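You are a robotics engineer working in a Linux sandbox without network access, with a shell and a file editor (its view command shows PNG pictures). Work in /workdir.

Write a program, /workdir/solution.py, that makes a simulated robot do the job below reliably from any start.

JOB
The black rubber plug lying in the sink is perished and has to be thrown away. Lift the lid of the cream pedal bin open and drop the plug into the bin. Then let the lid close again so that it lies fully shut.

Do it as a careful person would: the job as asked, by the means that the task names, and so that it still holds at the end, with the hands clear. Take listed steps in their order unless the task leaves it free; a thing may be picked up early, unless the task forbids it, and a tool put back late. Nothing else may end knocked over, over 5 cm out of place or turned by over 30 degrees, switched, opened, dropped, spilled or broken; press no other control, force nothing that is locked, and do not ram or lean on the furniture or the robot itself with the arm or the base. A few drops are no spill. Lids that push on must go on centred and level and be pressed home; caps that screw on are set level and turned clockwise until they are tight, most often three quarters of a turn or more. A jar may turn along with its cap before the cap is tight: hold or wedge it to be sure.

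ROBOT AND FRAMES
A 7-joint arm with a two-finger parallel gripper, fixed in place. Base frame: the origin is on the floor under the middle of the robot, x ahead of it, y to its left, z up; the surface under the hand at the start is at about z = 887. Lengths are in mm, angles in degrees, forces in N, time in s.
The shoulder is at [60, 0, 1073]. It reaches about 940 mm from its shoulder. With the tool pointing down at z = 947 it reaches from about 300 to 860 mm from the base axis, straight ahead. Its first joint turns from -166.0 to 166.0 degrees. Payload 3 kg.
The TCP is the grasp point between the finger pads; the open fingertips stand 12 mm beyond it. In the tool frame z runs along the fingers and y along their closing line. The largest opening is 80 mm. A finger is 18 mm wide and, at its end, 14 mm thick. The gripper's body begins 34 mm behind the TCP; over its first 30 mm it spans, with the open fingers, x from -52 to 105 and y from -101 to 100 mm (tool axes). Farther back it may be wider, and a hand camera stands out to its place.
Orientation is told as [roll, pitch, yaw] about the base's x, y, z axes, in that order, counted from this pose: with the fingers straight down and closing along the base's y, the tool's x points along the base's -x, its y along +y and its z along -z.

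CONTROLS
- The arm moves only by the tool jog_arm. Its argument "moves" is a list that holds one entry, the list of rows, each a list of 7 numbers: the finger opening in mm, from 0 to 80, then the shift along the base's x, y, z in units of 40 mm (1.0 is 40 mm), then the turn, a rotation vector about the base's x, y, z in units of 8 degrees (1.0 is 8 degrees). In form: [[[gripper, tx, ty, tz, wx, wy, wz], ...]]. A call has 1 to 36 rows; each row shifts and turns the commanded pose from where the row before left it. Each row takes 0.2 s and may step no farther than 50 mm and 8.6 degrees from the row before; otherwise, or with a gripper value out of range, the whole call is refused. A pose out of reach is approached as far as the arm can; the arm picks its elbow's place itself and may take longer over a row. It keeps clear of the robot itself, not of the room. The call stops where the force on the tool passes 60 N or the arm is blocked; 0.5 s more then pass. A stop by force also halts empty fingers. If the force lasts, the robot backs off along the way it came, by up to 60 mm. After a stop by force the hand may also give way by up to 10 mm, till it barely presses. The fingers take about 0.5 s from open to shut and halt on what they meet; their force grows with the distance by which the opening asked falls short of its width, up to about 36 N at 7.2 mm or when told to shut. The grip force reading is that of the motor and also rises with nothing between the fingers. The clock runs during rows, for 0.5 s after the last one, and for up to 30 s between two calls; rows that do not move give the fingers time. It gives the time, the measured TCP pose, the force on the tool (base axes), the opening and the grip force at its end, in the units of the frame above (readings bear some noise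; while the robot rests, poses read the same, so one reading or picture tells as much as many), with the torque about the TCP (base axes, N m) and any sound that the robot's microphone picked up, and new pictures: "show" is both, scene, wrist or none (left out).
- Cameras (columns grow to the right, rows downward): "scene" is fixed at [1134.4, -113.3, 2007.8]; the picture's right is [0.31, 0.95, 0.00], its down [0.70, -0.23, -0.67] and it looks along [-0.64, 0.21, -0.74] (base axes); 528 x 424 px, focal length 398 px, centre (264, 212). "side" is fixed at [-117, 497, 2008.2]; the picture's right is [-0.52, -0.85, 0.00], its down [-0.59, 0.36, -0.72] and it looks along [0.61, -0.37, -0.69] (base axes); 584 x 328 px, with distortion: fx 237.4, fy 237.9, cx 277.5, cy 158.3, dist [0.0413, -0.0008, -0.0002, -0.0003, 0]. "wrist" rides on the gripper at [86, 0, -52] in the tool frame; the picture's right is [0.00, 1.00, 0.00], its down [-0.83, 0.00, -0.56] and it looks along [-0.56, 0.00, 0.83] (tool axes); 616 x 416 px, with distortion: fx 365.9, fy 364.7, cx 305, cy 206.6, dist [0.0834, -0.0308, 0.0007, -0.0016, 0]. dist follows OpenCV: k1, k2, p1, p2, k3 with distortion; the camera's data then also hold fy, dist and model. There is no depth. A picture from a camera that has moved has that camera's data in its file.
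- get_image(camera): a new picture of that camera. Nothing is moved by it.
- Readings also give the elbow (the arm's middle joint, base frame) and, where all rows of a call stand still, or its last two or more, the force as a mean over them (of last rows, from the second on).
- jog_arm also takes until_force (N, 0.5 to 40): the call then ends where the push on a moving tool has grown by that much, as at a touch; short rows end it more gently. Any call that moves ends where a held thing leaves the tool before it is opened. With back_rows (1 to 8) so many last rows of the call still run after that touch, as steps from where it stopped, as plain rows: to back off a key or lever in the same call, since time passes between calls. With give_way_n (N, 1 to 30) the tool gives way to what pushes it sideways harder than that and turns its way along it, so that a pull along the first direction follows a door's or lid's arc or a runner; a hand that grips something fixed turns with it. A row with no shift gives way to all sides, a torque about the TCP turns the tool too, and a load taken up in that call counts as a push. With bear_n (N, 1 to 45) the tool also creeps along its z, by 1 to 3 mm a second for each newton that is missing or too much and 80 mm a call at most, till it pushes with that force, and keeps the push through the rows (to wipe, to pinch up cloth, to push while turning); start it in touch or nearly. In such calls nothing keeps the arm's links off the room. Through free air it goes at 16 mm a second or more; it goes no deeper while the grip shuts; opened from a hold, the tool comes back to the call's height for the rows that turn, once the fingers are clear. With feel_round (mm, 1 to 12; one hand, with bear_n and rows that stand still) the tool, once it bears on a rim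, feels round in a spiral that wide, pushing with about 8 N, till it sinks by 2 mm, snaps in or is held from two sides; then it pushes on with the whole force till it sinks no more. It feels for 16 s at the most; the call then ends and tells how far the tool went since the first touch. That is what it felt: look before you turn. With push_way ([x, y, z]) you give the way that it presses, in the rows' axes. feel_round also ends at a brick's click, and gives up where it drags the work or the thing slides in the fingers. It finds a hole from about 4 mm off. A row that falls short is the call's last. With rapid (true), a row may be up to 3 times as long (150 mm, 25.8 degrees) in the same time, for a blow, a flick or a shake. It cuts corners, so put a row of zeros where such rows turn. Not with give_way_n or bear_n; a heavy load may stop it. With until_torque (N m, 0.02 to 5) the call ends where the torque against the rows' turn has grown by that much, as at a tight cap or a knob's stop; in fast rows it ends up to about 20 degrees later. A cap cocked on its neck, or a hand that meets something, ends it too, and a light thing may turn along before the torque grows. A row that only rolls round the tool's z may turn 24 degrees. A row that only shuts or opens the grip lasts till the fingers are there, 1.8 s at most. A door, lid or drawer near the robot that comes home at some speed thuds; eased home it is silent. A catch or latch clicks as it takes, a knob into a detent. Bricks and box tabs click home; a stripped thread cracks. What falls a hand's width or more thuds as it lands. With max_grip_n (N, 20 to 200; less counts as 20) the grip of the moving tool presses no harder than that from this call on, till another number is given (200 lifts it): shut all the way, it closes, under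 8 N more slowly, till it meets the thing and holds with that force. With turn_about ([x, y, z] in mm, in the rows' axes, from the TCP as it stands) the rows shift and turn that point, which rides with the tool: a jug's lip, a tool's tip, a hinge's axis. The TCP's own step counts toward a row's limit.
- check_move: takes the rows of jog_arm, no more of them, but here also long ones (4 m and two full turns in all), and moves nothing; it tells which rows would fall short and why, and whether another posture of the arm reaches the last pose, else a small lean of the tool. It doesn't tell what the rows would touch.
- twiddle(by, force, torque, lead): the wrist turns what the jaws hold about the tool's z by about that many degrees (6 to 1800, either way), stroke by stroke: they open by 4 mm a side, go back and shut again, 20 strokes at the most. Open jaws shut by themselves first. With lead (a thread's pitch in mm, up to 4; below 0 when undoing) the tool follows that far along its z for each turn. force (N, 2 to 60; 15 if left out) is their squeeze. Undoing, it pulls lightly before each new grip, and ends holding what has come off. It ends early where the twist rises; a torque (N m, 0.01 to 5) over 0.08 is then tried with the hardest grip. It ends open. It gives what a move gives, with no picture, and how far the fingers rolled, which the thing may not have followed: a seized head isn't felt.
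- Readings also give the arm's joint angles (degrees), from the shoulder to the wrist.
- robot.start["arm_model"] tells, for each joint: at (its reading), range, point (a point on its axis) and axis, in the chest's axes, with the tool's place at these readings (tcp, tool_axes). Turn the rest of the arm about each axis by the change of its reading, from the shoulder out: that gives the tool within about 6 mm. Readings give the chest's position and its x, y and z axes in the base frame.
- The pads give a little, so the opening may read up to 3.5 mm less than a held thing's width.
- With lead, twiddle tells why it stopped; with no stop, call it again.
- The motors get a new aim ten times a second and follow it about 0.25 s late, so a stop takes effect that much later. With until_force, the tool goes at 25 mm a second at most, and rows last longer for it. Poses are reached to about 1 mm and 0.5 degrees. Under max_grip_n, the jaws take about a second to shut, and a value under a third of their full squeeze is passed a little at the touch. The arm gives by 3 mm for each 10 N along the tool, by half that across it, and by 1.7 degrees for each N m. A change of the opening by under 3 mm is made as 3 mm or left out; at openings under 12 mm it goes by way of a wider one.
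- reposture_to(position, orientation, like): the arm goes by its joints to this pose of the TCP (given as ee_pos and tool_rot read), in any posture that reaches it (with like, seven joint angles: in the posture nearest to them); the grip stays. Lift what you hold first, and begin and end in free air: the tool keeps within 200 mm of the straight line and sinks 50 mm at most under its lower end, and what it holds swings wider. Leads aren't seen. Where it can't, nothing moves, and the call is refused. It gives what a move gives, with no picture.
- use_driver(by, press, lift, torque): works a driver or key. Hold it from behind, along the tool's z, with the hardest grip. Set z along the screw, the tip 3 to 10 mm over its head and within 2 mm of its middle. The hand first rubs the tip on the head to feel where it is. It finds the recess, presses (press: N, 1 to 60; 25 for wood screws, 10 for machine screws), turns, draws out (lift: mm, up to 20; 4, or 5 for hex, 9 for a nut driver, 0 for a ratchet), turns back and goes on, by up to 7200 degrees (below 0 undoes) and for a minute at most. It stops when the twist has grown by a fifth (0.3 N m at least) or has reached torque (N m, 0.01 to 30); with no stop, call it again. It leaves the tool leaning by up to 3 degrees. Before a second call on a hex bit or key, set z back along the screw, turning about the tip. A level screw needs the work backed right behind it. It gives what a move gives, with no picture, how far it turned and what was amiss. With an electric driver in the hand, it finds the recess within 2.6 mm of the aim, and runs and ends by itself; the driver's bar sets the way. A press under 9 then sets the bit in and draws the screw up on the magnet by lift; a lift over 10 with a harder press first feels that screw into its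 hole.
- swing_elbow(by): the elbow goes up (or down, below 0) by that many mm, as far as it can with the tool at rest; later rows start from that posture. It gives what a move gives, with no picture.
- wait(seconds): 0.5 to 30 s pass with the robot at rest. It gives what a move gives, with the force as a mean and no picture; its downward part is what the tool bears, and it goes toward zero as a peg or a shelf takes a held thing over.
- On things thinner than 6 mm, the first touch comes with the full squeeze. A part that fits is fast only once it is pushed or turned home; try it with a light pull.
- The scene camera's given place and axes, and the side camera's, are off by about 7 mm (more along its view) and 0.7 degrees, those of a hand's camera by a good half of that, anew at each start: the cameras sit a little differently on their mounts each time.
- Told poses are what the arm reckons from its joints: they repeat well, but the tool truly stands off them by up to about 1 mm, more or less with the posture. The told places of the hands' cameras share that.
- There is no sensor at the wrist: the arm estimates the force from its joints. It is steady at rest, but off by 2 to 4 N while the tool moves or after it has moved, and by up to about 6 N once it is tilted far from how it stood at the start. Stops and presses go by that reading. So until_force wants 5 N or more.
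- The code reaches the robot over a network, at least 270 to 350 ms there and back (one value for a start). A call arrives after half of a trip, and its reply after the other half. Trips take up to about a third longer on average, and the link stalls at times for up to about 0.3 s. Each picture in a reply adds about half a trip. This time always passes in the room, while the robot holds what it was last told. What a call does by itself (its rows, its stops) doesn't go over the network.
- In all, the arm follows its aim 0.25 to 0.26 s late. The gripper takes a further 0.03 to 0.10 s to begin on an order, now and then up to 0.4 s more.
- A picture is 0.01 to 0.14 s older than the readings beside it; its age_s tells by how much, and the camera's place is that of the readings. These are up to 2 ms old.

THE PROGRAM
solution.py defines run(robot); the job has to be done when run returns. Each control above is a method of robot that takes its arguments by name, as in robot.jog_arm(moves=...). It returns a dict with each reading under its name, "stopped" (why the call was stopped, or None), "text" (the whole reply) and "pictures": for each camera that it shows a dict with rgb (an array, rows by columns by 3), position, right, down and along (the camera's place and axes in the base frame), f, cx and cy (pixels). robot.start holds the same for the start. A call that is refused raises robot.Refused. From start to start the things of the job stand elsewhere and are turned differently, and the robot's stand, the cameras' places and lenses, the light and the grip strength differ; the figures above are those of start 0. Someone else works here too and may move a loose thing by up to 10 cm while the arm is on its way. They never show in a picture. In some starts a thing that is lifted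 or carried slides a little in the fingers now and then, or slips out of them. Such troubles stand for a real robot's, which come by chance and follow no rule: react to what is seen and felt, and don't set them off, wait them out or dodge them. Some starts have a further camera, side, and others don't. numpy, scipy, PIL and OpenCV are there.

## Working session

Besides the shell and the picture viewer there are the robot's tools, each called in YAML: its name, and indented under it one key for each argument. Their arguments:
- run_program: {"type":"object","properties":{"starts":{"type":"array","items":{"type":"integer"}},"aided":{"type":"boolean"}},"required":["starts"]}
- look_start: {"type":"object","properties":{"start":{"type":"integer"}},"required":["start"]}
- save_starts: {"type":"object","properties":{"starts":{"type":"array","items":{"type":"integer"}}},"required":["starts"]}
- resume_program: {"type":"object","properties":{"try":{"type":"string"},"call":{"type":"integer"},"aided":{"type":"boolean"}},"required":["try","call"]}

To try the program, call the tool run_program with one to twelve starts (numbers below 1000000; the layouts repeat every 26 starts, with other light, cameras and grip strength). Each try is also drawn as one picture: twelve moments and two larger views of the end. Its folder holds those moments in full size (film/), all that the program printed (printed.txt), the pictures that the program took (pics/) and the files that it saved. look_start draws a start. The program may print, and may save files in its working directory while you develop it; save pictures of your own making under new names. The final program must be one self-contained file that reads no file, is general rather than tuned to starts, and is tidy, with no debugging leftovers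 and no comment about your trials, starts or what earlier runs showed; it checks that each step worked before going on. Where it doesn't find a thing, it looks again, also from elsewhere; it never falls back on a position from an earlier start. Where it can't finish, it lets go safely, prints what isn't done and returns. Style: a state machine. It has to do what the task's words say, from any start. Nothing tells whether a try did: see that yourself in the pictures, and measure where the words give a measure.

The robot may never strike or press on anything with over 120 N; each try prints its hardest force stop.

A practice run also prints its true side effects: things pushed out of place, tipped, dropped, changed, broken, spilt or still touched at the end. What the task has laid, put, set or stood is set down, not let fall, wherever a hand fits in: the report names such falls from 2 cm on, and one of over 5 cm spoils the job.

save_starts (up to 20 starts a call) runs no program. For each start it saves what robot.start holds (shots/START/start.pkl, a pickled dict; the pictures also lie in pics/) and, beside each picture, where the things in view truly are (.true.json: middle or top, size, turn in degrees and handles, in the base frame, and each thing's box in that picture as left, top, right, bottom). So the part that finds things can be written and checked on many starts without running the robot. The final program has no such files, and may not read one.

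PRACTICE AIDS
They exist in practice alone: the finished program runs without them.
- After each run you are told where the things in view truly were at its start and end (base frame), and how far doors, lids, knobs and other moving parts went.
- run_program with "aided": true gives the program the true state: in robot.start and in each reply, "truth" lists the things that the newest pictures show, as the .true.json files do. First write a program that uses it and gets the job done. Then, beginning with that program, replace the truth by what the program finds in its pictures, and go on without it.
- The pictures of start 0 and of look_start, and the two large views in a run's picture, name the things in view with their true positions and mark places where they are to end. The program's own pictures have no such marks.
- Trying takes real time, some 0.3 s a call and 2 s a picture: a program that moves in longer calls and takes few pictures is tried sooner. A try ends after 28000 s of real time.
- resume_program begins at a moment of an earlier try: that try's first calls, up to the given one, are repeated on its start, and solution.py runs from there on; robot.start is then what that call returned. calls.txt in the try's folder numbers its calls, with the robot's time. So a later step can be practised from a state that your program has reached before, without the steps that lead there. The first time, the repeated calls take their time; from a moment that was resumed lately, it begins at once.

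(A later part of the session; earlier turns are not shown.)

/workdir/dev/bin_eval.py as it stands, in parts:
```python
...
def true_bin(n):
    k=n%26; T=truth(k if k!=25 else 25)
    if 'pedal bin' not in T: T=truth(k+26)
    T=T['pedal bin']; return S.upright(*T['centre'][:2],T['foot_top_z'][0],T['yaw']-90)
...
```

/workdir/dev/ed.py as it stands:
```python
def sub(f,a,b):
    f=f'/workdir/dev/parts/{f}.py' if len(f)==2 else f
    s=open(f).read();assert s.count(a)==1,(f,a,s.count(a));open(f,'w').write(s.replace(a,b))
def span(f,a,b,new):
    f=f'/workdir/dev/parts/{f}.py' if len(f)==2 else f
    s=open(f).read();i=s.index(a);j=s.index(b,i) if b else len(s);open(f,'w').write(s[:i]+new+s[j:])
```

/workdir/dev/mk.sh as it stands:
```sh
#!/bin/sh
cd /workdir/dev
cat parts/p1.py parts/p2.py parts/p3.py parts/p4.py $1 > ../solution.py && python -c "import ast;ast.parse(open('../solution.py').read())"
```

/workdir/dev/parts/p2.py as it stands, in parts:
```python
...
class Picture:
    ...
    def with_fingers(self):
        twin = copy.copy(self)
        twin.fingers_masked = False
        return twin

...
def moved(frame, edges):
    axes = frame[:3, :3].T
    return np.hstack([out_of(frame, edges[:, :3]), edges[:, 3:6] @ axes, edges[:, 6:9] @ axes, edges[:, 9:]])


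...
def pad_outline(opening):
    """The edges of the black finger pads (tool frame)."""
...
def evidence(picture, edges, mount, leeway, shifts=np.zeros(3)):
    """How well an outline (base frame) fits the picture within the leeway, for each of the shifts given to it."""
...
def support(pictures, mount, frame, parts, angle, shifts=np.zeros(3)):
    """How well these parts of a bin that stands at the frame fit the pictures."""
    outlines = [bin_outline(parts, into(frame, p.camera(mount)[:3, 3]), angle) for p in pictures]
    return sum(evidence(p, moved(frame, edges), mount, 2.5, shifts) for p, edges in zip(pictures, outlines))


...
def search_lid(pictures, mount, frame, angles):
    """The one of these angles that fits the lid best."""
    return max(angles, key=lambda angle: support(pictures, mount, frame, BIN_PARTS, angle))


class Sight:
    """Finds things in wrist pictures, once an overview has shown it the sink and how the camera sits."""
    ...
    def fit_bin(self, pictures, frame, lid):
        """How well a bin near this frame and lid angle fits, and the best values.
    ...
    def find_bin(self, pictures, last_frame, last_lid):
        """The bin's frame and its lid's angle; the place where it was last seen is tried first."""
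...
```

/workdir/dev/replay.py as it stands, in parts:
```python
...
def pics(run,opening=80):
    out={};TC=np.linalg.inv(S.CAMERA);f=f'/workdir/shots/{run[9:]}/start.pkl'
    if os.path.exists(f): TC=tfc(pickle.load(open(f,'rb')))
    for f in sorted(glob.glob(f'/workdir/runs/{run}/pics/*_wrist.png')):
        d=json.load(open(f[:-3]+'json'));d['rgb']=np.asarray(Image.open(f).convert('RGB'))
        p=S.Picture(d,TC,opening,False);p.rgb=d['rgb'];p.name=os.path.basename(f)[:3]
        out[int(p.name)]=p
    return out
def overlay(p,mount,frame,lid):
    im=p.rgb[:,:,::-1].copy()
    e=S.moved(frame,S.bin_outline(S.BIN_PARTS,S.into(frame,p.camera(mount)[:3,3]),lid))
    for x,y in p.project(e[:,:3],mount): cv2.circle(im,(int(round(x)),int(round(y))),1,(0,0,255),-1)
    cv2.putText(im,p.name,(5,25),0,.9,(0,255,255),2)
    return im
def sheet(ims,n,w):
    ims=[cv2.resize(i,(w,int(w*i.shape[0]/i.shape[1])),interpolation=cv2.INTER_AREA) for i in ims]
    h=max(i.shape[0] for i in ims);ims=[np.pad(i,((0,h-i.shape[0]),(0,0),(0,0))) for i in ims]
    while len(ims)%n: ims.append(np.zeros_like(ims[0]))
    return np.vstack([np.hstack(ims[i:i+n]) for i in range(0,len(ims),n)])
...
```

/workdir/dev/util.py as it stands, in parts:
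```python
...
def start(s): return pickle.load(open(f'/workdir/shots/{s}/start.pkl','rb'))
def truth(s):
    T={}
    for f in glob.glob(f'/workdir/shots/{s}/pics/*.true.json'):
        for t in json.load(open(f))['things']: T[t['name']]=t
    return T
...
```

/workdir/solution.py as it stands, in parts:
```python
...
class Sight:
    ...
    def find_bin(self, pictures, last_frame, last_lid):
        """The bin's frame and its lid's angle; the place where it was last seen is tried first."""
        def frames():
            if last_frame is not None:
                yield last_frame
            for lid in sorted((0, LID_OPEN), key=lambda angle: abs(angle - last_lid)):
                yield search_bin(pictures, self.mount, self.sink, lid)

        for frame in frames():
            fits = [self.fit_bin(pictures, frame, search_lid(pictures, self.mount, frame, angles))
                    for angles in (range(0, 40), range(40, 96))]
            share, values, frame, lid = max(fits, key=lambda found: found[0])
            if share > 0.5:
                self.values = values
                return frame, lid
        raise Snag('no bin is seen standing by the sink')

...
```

run_program:
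  starts: [92583,554372,259637,675352,84867,126026,915699,162974,625697,101434,867239,368430]

```text
start 92583: the program ran to its end; ended at 188 s after 89 calls; force stops 0; side effects: none; picture: runs/023_start92583/film.png
truly, at the start (base frame, mm): pedal bin lid middle [398.0, -315.0, 1253.0], turned to -0.0 degrees (shut 0.0, open 94.0); sink plug middle [429.0, 141.0, 664.0], turned 146.0 degrees; pedal bin middle [399.0, -316.0, 1062.0], turned -104.0 degrees; gas cock middle [785.0, 268.0, 1525.0], turned to 90.0 degrees (shut 0.0, open 90.0); mixer lever middle [783.0, 275.0, 1086.0], turned to -0.0 degrees (shut 0.0, open 28.0); mixer head middle [792.0, 262.0, 1060.0], turned to -60.0 degrees (shut -60.0, open 60.0); mixer spout middle [693.0, 217.0, 957.0], turned to 19.0 degrees (shut -45.0, open 45.0); water heat dial middle [627.0, 212.0, 1685.0], turned to 70.0 degrees (shut 0.0, open 210.0)
truly, at the end (base frame, mm): pedal bin lid middle [398.0, -315.0, 1253.0], turned to -0.0 degrees (shut 0.0, open 94.0); sink plug middle [402.0, -337.0, 928.0], turned 117.0 degrees; pedal bin middle [399.0, -316.0, 1062.0], turned -104.0 degrees
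truly, parts that move: pedal bin lid turns from 0 (shut) to 94 (open) degrees: -0 at the start, -0 to 85.8 on the way, -0 at the end; gas cock turns from 0 (shut) to 90 (open) degrees: 90 at the start, 90 to 90 on the way, 90 at the end; mixer lever turns from 0 (shut) to 28 (open) degrees: -0 at the start, -0 to -0 on the way, -0 at the end; mixer head turns from -60 (shut) to 60 (open) degrees: -60 at the start, -60 to -60 on the way, -60 at the end; mixer spout turns from -45 (shut) to 45 (open) degrees: 19 at the start, 19 to 19 on the way, 19 at the end; water heat dial turns from 0 (shut) to 210 (open) degrees: 70 at the start, 70 to 70 on the way, 70 at the end; water heater switch turns from -10 (shut) to 10 (open) degrees: 10 at the start, 10 to 10 on the way, 10 at the end; pedal turns from 0 (shut) to 6 (open) degrees: -0 at the start, -0 to -0 on the way, -0 at the end
Done: the plug lies in the bin and the lid is shut.

start 554372: the program ran to its end; ended at 178 s after 85 calls; force stops 0; side effects: none; picture: runs/023_start554372/film.png
truly, at the start (base frame, mm): pedal bin lid middle [669.0, 101.0, 1250.0], turned to -0.0 degrees (shut 0.0, open 94.0); sink plug middle [467.0, 497.0, 661.0], turned 59.0 degrees; pedal bin middle [668.0, 100.0, 1059.0], turned 178.0 degrees
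truly, at the end (base frame, mm): pedal bin lid middle [669.0, 101.0, 1250.0], turned to -0.0 degrees (shut 0.0, open 94.0); sink plug middle [675.0, 105.0, 925.0], turned 26.0 degrees; pedal bin middle [668.0, 100.0, 1059.0], turned 178.0 degrees
truly, parts that move: pedal bin lid turns from 0 (shut) to 94 (open) degrees: -0 at the start, -0 to 85.3 on the way, -0 at the end; pedal turns from 0 (shut) to 6 (open) degrees: -0 at the start, -0 to -0 on the way, -0 at the end; extractor switch turns from -10 (shut) to 10 (open) degrees: -10 at the start, -10 to -10 on the way, -10 at the end; water heat dial turns from 0 (shut) to 210 (open) degrees: 70 at the start, 70 to 70 on the way, 70 at the end; mixer lever turns from 0 (shut) to 28 (open) degrees: -0 at the start, -0 to -0 on the way, -0 at the end; mixer spout turns from -45 (shut) to 45 (open) degrees: 19 at the start, 19 to 19 on the way, 19 at the end; mixer head turns from -60 (shut) to 60 (open) degrees: -60 at the start, -60 to -60 on the way, -60 at the end; gas cock turns from 0 (shut) to 90 (open) degrees: 90 at the start, 90 to 90 on the way, 90 at the end
Done: the plug lies in the bin and the lid is shut.

start 259637: the program ran to its end; ended at 173 s after 82 calls; force stops 0; side effects: none; picture: runs/023_start259637/film.png
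truly, at the start (base frame, mm): pedal bin lid middle [603.0, 369.0, 1258.0], turned to -0.0 degrees (shut 0.0, open 94.0); sink plug middle [134.0, 732.0, 670.0], turned 157.0 degrees; pedal bin middle [604.0, 369.0, 1068.0], turned -97.0 degrees
truly, at the end (base frame, mm): pedal bin lid middle [603.0, 369.0, 1258.0], turned to -0.0 degrees (shut 0.0, open 94.0); sink plug middle [598.0, 369.0, 934.0], turned 87.0 degrees; pedal bin middle [604.0, 369.0, 1068.0], turned -97.0 degrees
truly, parts that move: pedal bin lid turns from 0 (shut) to 94 (open) degrees: -0 at the start, -0 to 85.7 on the way, -0 at the end; pedal turns from 0 (shut) to 6 (open) degrees: -0 at the start, -0 to -0 on the way, -0 at the end; extractor switch turns from -10 (shut) to 10 (open) degrees: -10 at the start, -10 to -10 on the way, -10 at the end; mixer spout turns from -45 (shut) to 45 (open) degrees: 19 at the start, 19 to 19 on the way, 19 at the end; mixer lever turns from 0 (shut) to 28 (open) degrees: -0 at the start, -0 to -0 on the way, -0 at the end; mixer head turns from -60 (shut) to 60 (open) degrees: -60 at the start, -60 to -60 on the way, -60 at the end
Done: the plug lies in the bin and the lid is shut.

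start 675352: the program ran to its end; ended at 195 s after 93 calls; force stops 0; side effects: none; picture: runs/023_start675352/film.png
truly, at the start (base frame, mm): pedal bin lid middle [439.0, 350.0, 1251.0], turned to -0.0 degrees (shut 0.0, open 94.0); sink plug middle [81.0, 602.0, 662.0], turned -41.0 degrees; pedal bin middle [440.0, 350.0, 1060.0], turned -49.0 degrees
truly, at the end (base frame, mm): pedal bin lid middle [439.0, 350.0, 1251.0], turned to -0.0 degrees (shut 0.0, open 94.0); sink plug middle [458.0, 359.0, 926.0], turned -88.0 degrees; pedal bin middle [440.0, 350.0, 1060.0], turned -49.0 degrees
truly, parts that move: pedal bin lid turns from 0 (shut) to 94 (open) degrees: -0 at the start, -0 to 85.4 on the way, -0 at the end; pedal turns from 0 (shut) to 6 (open) degrees: -0 at the start, -0 to -0 on the way, -0 at the end; extractor switch turns from -10 (shut) to 10 (open) degrees: -10 at the start, -10 to -10 on the way, -10 at the end; mixer spout turns from -45 (shut) to 45 (open) degrees: 19 at the start, 19 to 19 on the way, 19 at the end; mixer lever turns from 0 (shut) to 28 (open) degrees: -0 at the start, -0 to -0 on the way, -0 at the end; mixer head turns from -60 (shut) to 60 (open) degrees: -60 at the start, -60 to -60 on the way, -60 at the end
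Done: the plug lies in the bin and the lid is shut.

start 84867: the program ran to its end; ended at 181 s after 90 calls; force stops 0; side effects: none; picture: runs/023_start84867/film.png
truly, at the start (base frame, mm): pedal bin lid middle [666.0, 64.0, 1252.0], turned to -0.0 degrees (shut 0.0, open 94.0); sink plug middle [654.0, 558.0, 664.0], turned 141.0 degrees; pedal bin middle [667.0, 64.0, 1062.0], turned -109.0 degrees; extractor switch middle [867.0, -140.0, 1465.0], turned to -10.0 degrees (shut -10.0, open 10.0); pedal middle [525.0, 112.0, 928.0], turned to -0.0 degrees (shut 0.0, open 6.0)
truly, at the end (base frame, mm): pedal bin lid middle [666.0, 64.0, 1252.0], turned to -0.0 degrees (shut 0.0, open 94.0); sink plug middle [654.0, 69.0, 928.0], turned 96.0 degrees; pedal bin middle [667.0, 64.0, 1062.0], turned -109.0 degrees
truly, parts that move: pedal bin lid turns from 0 (shut) to 94 (open) degrees: -0 at the start, -0 to 85.7 on the way, -0 at the end; extractor switch turns from -10 (shut) to 10 (open) degrees: -10 at the start, -10 to -10 on the way, -10 at the end; pedal turns from 0 (shut) to 6 (open) degrees: -0 at the start, -0 to -0 on the way, -0 at the end; mixer spout turns from -45 (shut) to 45 (open) degrees: 19 at the start, 19 to 19 on the way, 19 at the end; mixer lever turns from 0 (shut) to 28 (open) degrees: -0 at the start, -0 to -0 on the way, -0 at the end; mixer head turns from -60 (shut) to 60 (open) degrees: -60 at the start, -60 to -60 on the way, -60 at the end
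Done: the plug lies in the bin and the lid is shut.

start 126026: the program ran to its end; ended at 205 s after 99 calls; force stops 0; side effects: none; picture: runs/023_start126026/film.png
truly, at the start (base frame, mm): pedal bin lid middle [557.0, -7.0, 1243.0], turned to -0.0 degrees (shut 0.0, open 94.0); sink plug middle [544.0, 593.0, 654.0], turned -55.0 degrees; pedal bin middle [558.0, -8.0, 1052.0], turned -148.0 degrees; pedal middle [478.0, 118.0, 919.0], turned to -0.0 degrees (shut 0.0, open 6.0); extractor switch middle [864.0, -110.0, 1455.0], turned to -10.0 degrees (shut -10.0, open 10.0)
truly, at the end (base frame, mm): pedal bin lid middle [557.0, -7.0, 1243.0], turned to -0.0 degrees (shut 0.0, open 94.0); pedal bin middle [558.0, -8.0, 1052.0], turned -148.0 degrees
truly, parts that move: pedal bin lid turns from 0 (shut) to 94 (open) degrees: -0 at the start, -0 to 85.6 on the way, -0 at the end; pedal turns from 0 (shut) to 6 (open) degrees: -0 at the start, -0 to -0 on the way, -0 at the end; extractor switch turns from -10 (shut) to 10 (open) degrees: -10 at the start, -10 to -10 on the way, -10 at the end; mixer spout turns from -45 (shut) to 45 (open) degrees: 19 at the start, 19 to 19 on the way, 19 at the end; mixer lever turns from 0 (shut) to 28 (open) degrees: -0 at the start, -0 to -0 on the way, -0 at the end; mixer head turns from -60 (shut) to 60 (open) degrees: -60 at the start, -60 to -60 on the way, -60 at the end
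PICK_PLUG: the plug isn't where it was seen
CHECK_BIN: no bin is seen standing by the sink
Done: the plug lies in the bin and the lid is shut.

start 915699: the program ran to its end; ended at 186 s after 90 calls; force stops 0; side effects: none; picture: runs/023_start915699/film.png
truly, at the start (base frame, mm): pedal bin lid middle [683.0, -126.0, 1246.0], turned to -0.0 degrees (shut 0.0, open 94.0); sink plug middle [547.0, 233.0, 657.0], turned -1.0 degrees; pedal bin middle [684.0, -126.0, 1055.0], turned -125.0 degrees; pedal middle [561.0, -40.0, 922.0], turned to -0.0 degrees (shut 0.0, open 6.0); extractor switch middle [853.0, -260.0, 1458.0], turned to -10.0 degrees (shut -10.0, open 10.0)
truly, at the end (base frame, mm): pedal bin lid middle [683.0, -126.0, 1246.0], turned to -0.0 degrees (shut 0.0, open 94.0); pedal bin middle [684.0, -126.0, 1055.0], turned -125.0 degrees
truly, parts that move: pedal bin lid turns from 0 (shut) to 94 (open) degrees: -0 at the start, -0 to 85.5 on the way, -0 at the end; pedal turns from 0 (shut) to 6 (open) degrees: -0 at the start, -0 to -0 on the way, -0 at the end; extractor switch turns from -10 (shut) to 10 (open) degrees: -10 at the start, -10 to -10 on the way, -10 at the end
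Done: the plug lies in the bin and the lid is shut.

start 162974: the program ran to its end; ended at 179 s after 86 calls; force stops 0; side effects: none; picture: runs/023_start162974/film.png
truly, at the start (base frame, mm): pedal bin lid middle [613.0, 35.0, 1256.0], turned to -0.0 degrees (shut 0.0, open 94.0); sink plug middle [442.0, 472.0, 667.0], turned -167.0 degrees; pedal bin middle [613.0, 34.0, 1065.0], turned -149.0 degrees; pedal middle [536.0, 163.0, 931.0], turned to -0.0 degrees (shut 0.0, open 6.0)
truly, at the end (base frame, mm): pedal bin lid middle [613.0, 35.0, 1256.0], turned to -0.0 degrees (shut 0.0, open 94.0); pedal bin middle [613.0, 34.0, 1065.0], turned -149.0 degrees
truly, parts that move: pedal bin lid turns from 0 (shut) to 94 (open) degrees: -0 at the start, -0 to 85.9 on the way, -0 at the end; pedal turns from 0 (shut) to 6 (open) degrees: -0 at the start, -0 to -0 on the way, -0 at the end; extractor switch turns from -10 (shut) to 10 (open) degrees: -10 at the start, -10 to -10 on the way, -10 at the end; mixer spout turns from -45 (shut) to 45 (open) degrees: 19 at the start, 19 to 19 on the way, 19 at the end; mixer lever turns from 0 (shut) to 28 (open) degrees: -0 at the start, -0 to -0 on the way, -0 at the end; mixer head turns from -60 (shut) to 60 (open) degrees: -60 at the start, -60 to -60 on the way, -60 at the end
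Done: the plug lies in the bin and the lid is shut.

start 625697: the program ran to its end; ended at 191 s after 91 calls; force stops 0; side effects: none; picture: runs/023_start625697/film.png
truly, at the start (base frame, mm): pedal bin lid middle [436.0, -429.0, 1253.0], turned to -0.0 degrees (shut 0.0, open 94.0); sink plug middle [690.0, -13.0, 665.0], turned -4.0 degrees; pedal bin middle [436.0, -430.0, 1063.0], turned -162.0 degrees
truly, at the end (base frame, mm): pedal bin lid middle [436.0, -429.0, 1253.0], turned to -0.0 degrees (shut 0.0, open 94.0); sink plug middle [433.0, -443.0, 929.0], turned -41.0 degrees; pedal bin middle [436.0, -430.0, 1063.0], turned -162.0 degrees
truly, parts that move: pedal bin lid turns from 0 (shut) to 94 (open) degrees: -0 at the start, -0 to 85.9 on the way, -0 at the end; pedal turns from 0 (shut) to 6 (open) degrees: -0 at the start, -0 to -0 on the way, -0 at the end; extractor switch turns from -10 (shut) to 10 (open) degrees: -10 at the start, -10 to -10 on the way, -10 at the end; mixer spout turns from -45 (shut) to 45 (open) degrees: 19 at the start, 19 to 19 on the way, 19 at the end; mixer head turns from -60 (shut) to 60 (open) degrees: -60 at the start, -60 to -60 on the way, -60 at the end; mixer lever turns from 0 (shut) to 28 (open) degrees: -0 at the start, -0 to -0 on the way, -0 at the end
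Done: the plug lies in the bin and the lid is shut.

start 101434: the program ran to its end; ended at 188 s after 88 calls; force stops 0; side effects: none; picture: runs/023_start101434/film.png
truly, at the start (base frame, mm): pedal bin lid middle [567.0, -82.0, 1256.0], turned to -0.0 degrees (shut 0.0, open 94.0); sink plug middle [579.0, 367.0, 667.0], turned -31.0 degrees; pedal bin middle [567.0, -81.0, 1065.0], turned -47.0 degrees; extractor switch middle [878.0, -261.0, 1469.0], turned to -10.0 degrees (shut -10.0, open 10.0); pedal middle [458.0, -184.0, 932.0], turned to -0.0 degrees (shut 0.0, open 6.0)
truly, at the end (base frame, mm): pedal bin lid middle [567.0, -82.0, 1256.0], turned to -0.0 degrees (shut 0.0, open 94.0); sink plug middle [537.0, -87.0, 931.0], turned 8.0 degrees; pedal bin middle [567.0, -81.0, 1065.0], turned -47.0 degrees
truly, parts that move: pedal bin lid turns from 0 (shut) to 94 (open) degrees: -0 at the start, -0 to 85.2 on the way, -0 at the end; extractor switch turns from -10 (shut) to 10 (open) degrees: -10 at the start, -10 to -10 on the way, -10 at the end; pedal turns from 0 (shut) to 6 (open) degrees: -0 at the start, -0 to -0 on the way, -0 at the end; water heat dial turns from 0 (shut) to 210 (open) degrees: 70 at the start, 70 to 70 on the way, 70 at the end; water heater switch turns from -10 (shut) to 10 (open) degrees: 10 at the start, 10 to 10 on the way, 10 at the end; gas cock turns from 0 (shut) to 90 (open) degrees: 90 at the start, 90 to 90 on the way, 90 at the end; mixer spout turns from -45 (shut) to 45 (open) degrees: 19 at the start, 19 to 19 on the way, 19 at the end; mixer head turns from -60 (shut) to 60 (open) degrees: -60 at the start, -60 to -60 on the way, -60 at the end
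Done: the plug lies in the bin and the lid is shut.

start 867239: the program ran to its end; ended at 174 s after 85 calls; force stops 0; side effects: none; picture: runs/023_start867239/film.png
truly, at the start (base frame, mm): pedal bin lid middle [609.0, -368.0, 1245.0], turned to -0.0 degrees (shut 0.0, open 94.0); sink plug middle [725.0, -37.0, 657.0], turned -13.0 degrees; pedal bin middle [608.0, -368.0, 1055.0], turned 106.0 degrees
truly, at the end (base frame, mm): pedal bin lid middle [609.0, -368.0, 1245.0], turned to -0.0 degrees (shut 0.0, open 94.0); sink plug middle [593.0, -385.0, 923.0], turned -4.0 degrees; pedal bin middle [608.0, -368.0, 1055.0], turned 106.0 degrees
truly, parts that move: pedal bin lid turns from 0 (shut) to 94 (open) degrees: -0 at the start, -0 to 85.1 on the way, -0 at the end; extractor switch turns from -10 (shut) to 10 (open) degrees: -10 at the start, -10 to -10 on the way, -10 at the end; pedal turns from 0 (shut) to 6 (open) degrees: -0 at the start, -0 to -0 on the way, -0 at the end; water heat dial turns from 0 (shut) to 210 (open) degrees: 70 at the start, 70 to 70 on the way, 70 at the end; mixer spout turns from -45 (shut) to 45 (open) degrees: 19 at the start, 19 to 19 on the way, 19 at the end; mixer lever turns from 0 (shut) to 28 (open) degrees: -0 at the start, -0 to -0 on the way, -0 at the end; mixer head turns from -60 (shut) to 60 (open) degrees: -60 at the start, -60 to -60 on the way, -60 at the end
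Done: the plug lies in the bin and the lid is shut.

start 368430: the program ran to its end; ended at 176 s after 86 calls; force stops 0; side effects: none; picture: runs/023_start368430/film.png
truly, at the start (base frame, mm): pedal bin lid middle [465.0, 206.0, 1258.0], turned to -0.0 degrees (shut 0.0, open 94.0); sink plug middle [101.0, 633.0, 670.0], turned -141.0 degrees; pedal bin middle [465.0, 205.0, 1068.0], turned -176.0 degrees
truly, at the end (base frame, mm): pedal bin lid middle [465.0, 206.0, 1258.0], turned to -0.0 degrees (shut 0.0, open 94.0); sink plug middle [470.0, 200.0, 934.0], turned 156.0 degrees; pedal bin middle [465.0, 205.0, 1068.0], turned -176.0 degrees
truly, parts that move: pedal bin lid turns from 0 (shut) to 94 (open) degrees: -0 at the start, -0 to 85.4 on the way, -0 at the end; pedal turns from 0 (shut) to 6 (open) degrees: -0 at the start, -0 to -0 on the way, -0 at the end; mixer spout turns from -45 (shut) to 45 (open) degrees: 19 at the start, 19 to 19 on the way, 19 at the end; mixer lever turns from 0 (shut) to 28 (open) degrees: -0 at the start, -0 to -0 on the way, -0 at the end; mixer head turns from -60 (shut) to 60 (open) degrees: -60 at the start, -60 to -60 on the way, -60 at the end; extractor switch turns from -10 (shut) to 10 (open) degrees: -10 at the start, -10 to -10 on the way, -10 at the end
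Done: the plug lies in the bin and the lid is shut.
```

```bash
cd /workdir/dev && cat > t.py <<'E'
from bin_eval import *
from util import truth,start
np.set_printoptions(precision=2)
r='023_start126026'
T=true_bin(int(r[9:]));P=list(pics(r).values())[1:]
s=S.Sight(P[:5]);fr,lid=s.find_bin(P[:5],None,0);fr,lid=s.find_bin(P[5:7],fr,0)
for p in P[7:]:
    p.opening=max(range(14,81),key=lambda o:S.evidence(p.with_fingers(),S.moved(p.tool,S.pad_outline(o)),s.mount,0))
print([(p.name,p.opening) for p in P[7:]])
of=S.fit
def f(*a):
    v,c=of(*a);f.c=c;return v,c
S.fit=f
ims=[]
for i in range(8,len(P)-1):
    if P[i].opening!=P[i+1].opening and abs(P[i].opening-P[i+1].opening)>2: continue
    l=0 if i==len(P)-2 else 85
    q=s.fit_bin(P[i:i+2],fr,l);print(P[i].name,'%.2f'%q[0],f.c[:8].reshape(4,2,2).sum(1).tolist())
ims=[overlay(p,s.mount,fr,85) for p in P[8:10]+P[-7:-3]]
for n in (51,77,129,155,181,233):
    t=truth(n);print(n,{k:(v['centre'],v.get('tilt'),v.get('now')) for k,v in t.items() if 'bin' in k or 'plug' in k})
    ims.append(start(n)['pictures']['scene']['rgb'][:356,:,::-1].copy())
cv2.imwrite('a.jpg',sheet(ims,3,440))
E
OMP_NUM_THREADS=1 python t.py
```

```text
[('023', 34), ('036', 33), ('042', 34), ('046', 33), ('052', 46), ('055', 46), ('060', 45), ('067', 46), ('069', 45), ('072', 46), ('078', 17), ('086', 80), ('089', 80), ('094', 80), ('097', 79), ('100', 79), ('107', 26), ('117', 26), ('122', 26)]
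036 0.79 [[136, 174], [8, 9], [96, 107], [11, 17]]
042 0.73 [[63, 88], [4, 4], [51, 52], [11, 18]]
052 0.00 [[0, 0], [0, 0], [0, 0], [0, 0]]
055 0.00 [[0, 0], [0, 0], [0, 0], [0, 0]]
060 0.00 [[0, 0], [0, 0], [0, 0], [0, 0]]
067 0.00 [[0, 0], [0, 0], [0, 0], [0, 0]]
069 0.00 [[0, 0], [0, 0], [0, 0], [0, 0]]
086 0.70 [[102, 151], [18, 21], [42, 54], [0, 0]]
089 0.63 [[163, 218], [41, 59], [53, 97], [36, 44]]
094 0.56 [[177, 223], [48, 76], [24, 81], [72, 89]]
097 0.67 [[167, 219], [43, 59], [57, 93], [35, 45]]
107 0.60 [[92, 157], [35, 54], [70, 123], [87, 90]]
117 0.78 [[134, 143], [73, 103], [163, 168], [81, 122]]
51 {'pedal bin lid': ([870.0, -187.0, 1022.0], None, -0.0), 'sink plug': ([441.0, 539.0, 665.0], 0, None), 'pedal bin': ([690.0, -126.0, 1019.0], 89, None)}
77 {'pedal bin lid': ([884.0, -85.0, 1151.0], None, -0.0), 'sink plug': ([441.0, 539.0, 665.0], 0, None), 'pedal bin': ([710.0, -78.0, 1074.0], 66, None)}
129 {'pedal bin lid': ([882.0, -99.0, 1151.0], None, -0.0), 'sink plug': ([441.0, 539.0, 665.0], 0, None), 'pedal bin': ([709.0, -81.0, 1074.0], 66, None)}
155 {'pedal bin lid': ([894.0, -54.0, 1110.0], None, 0.1), 'sink plug': ([441.0, 539.0, 665.0], 0, None), 'pedal bin': ([711.0, -68.0, 1058.0], 74, None)}
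181 {'pedal bin lid': ([884.0, -77.0, 1151.0], None, -0.0), 'sink plug': ([441.0, 539.0, 665.0], 0, None), 'pedal bin': ([710.0, -73.0, 1073.0], 66, None)}
233 {'pedal bin lid': ([893.0, -102.0, 1110.0], None, 0.5), 'sink plug': ([441.0, 539.0, 665.0], 0, None), 'pedal bin': ([709.0, -84.0, 1057.0], 74, None)}
```

View /workdir/dev/a.jpg

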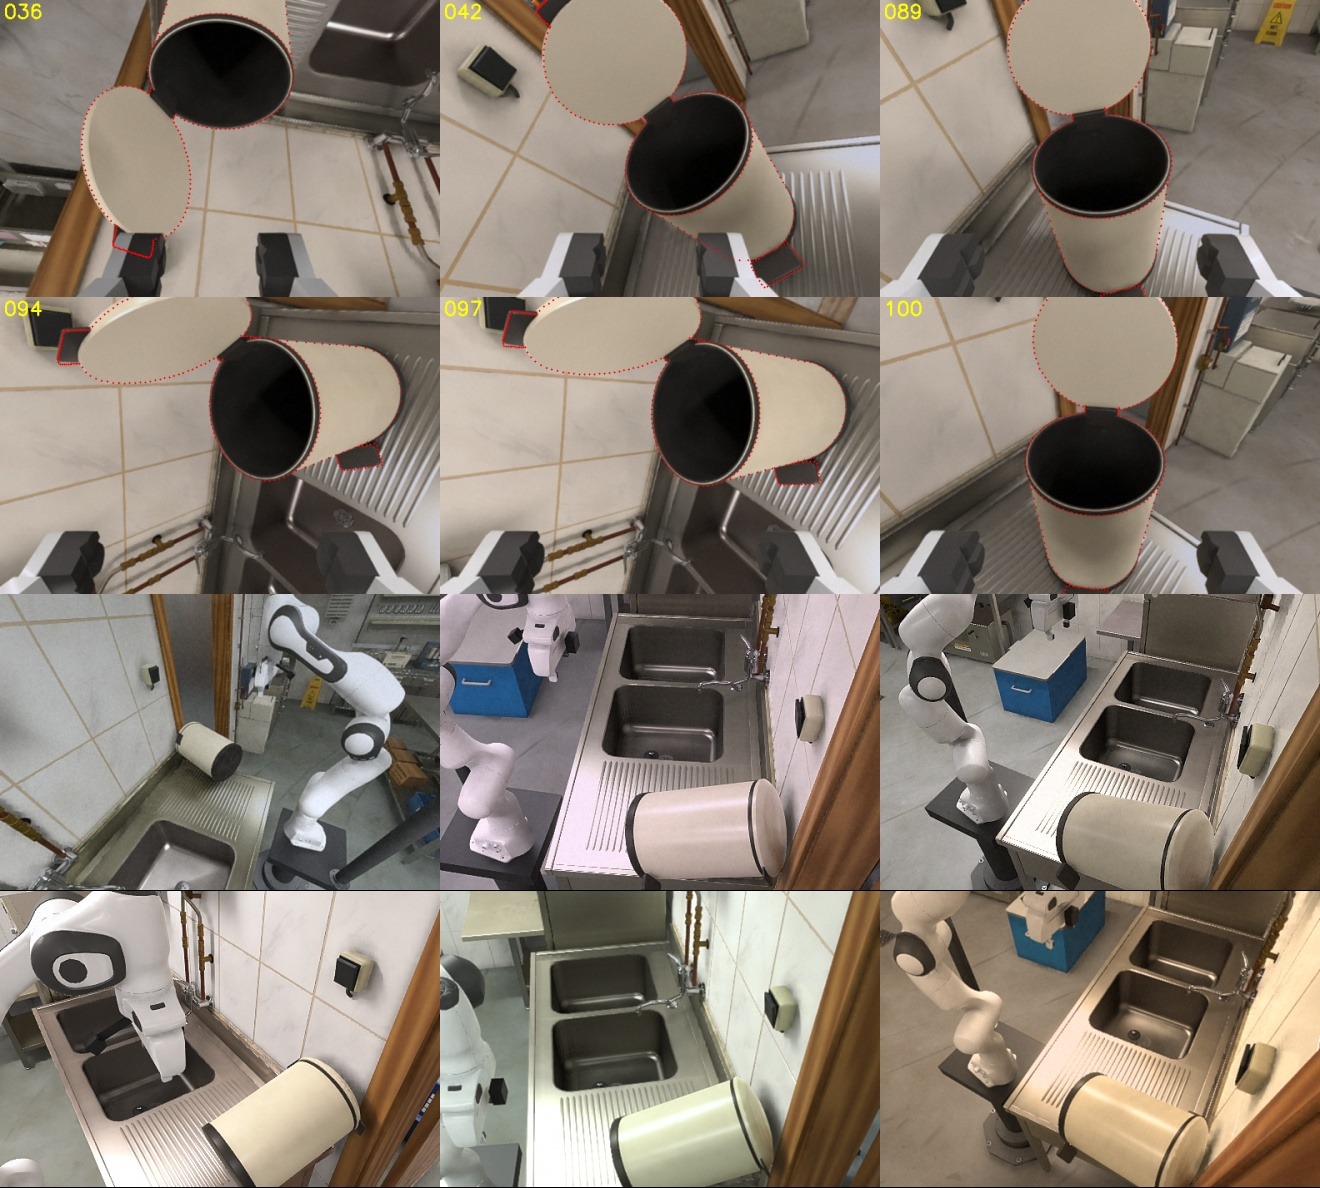

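```bash
cd /workdir/dev && cat > t.py <<'E'
from bin_eval import *
np.set_printoptions(precision=2)
r='023_start126026'
D=pics(r);P=list(D.values())[1:]
s=S.Sight(P[:5]);fr,lid=s.find_bin(P[:5],None,0);fr,lid=s.find_bin(P[5:7],fr,0)
Q=[D[89],D[94]]
print({a:round(float(S.support(Q,s.mount,fr,S.BIN_PARTS,a))) for a in range(80,96)})
for a in (S.search_lid(Q,s.mount,fr,range(40,96)),85):
    q=s.fit_bin(Q,fr,a);print(a,q[0],q[3])
E
OMP_NUM_THREADS=1 python t.py
```

```text
{80: 119, 81: 121, 82: 122, 83: 122, 84: 129, 85: 146, 86: 141, 87: 127, 88: 132, 89: 154, 90: 146, 91: 144, 92: 139, 93: 136, 94: 135, 95: 132}
89 0.375 89.07864691584149
85 0.6312056737588653 85.71481015934968
```

```bash
cd /workdir/dev && python - <<'E'
from ed import *
sub('p2',"""            fits = [self.fit_bin(pictures, frame, search_lid(pictures, self.mount, frame, angles))
                    for angles in (range(0, 40), range(40, 96))]
""","""            lids = {search_lid(pictures, self.mount, frame, angles) for angles in (range(0, 40), range(40, 96))}
            fits = [self.fit_bin(pictures, frame, lid) for lid in lids | {round(last_lid)}]
""")
E
./mk.sh; awk 'length>120' ../solution.py; OMP_NUM_THREADS=1 python replay.py 023_start126026
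```

```text
[  2.6   0.8   2.3   0.2  -0.   -0.2 556.7 469.2 880.   -2.7] [557.2  -7.5 880.4] 122.4818767050595 -0.10734635491481032 0.7592592592592593
[  2.8   0.9   2.3   0.2  -0.2  -0.1 557.6 467.1 879.3  -2.7] [556.9  -8.4 879.7] 122.32879821497525 -0.10531735362174477 0.8007299270072993
```

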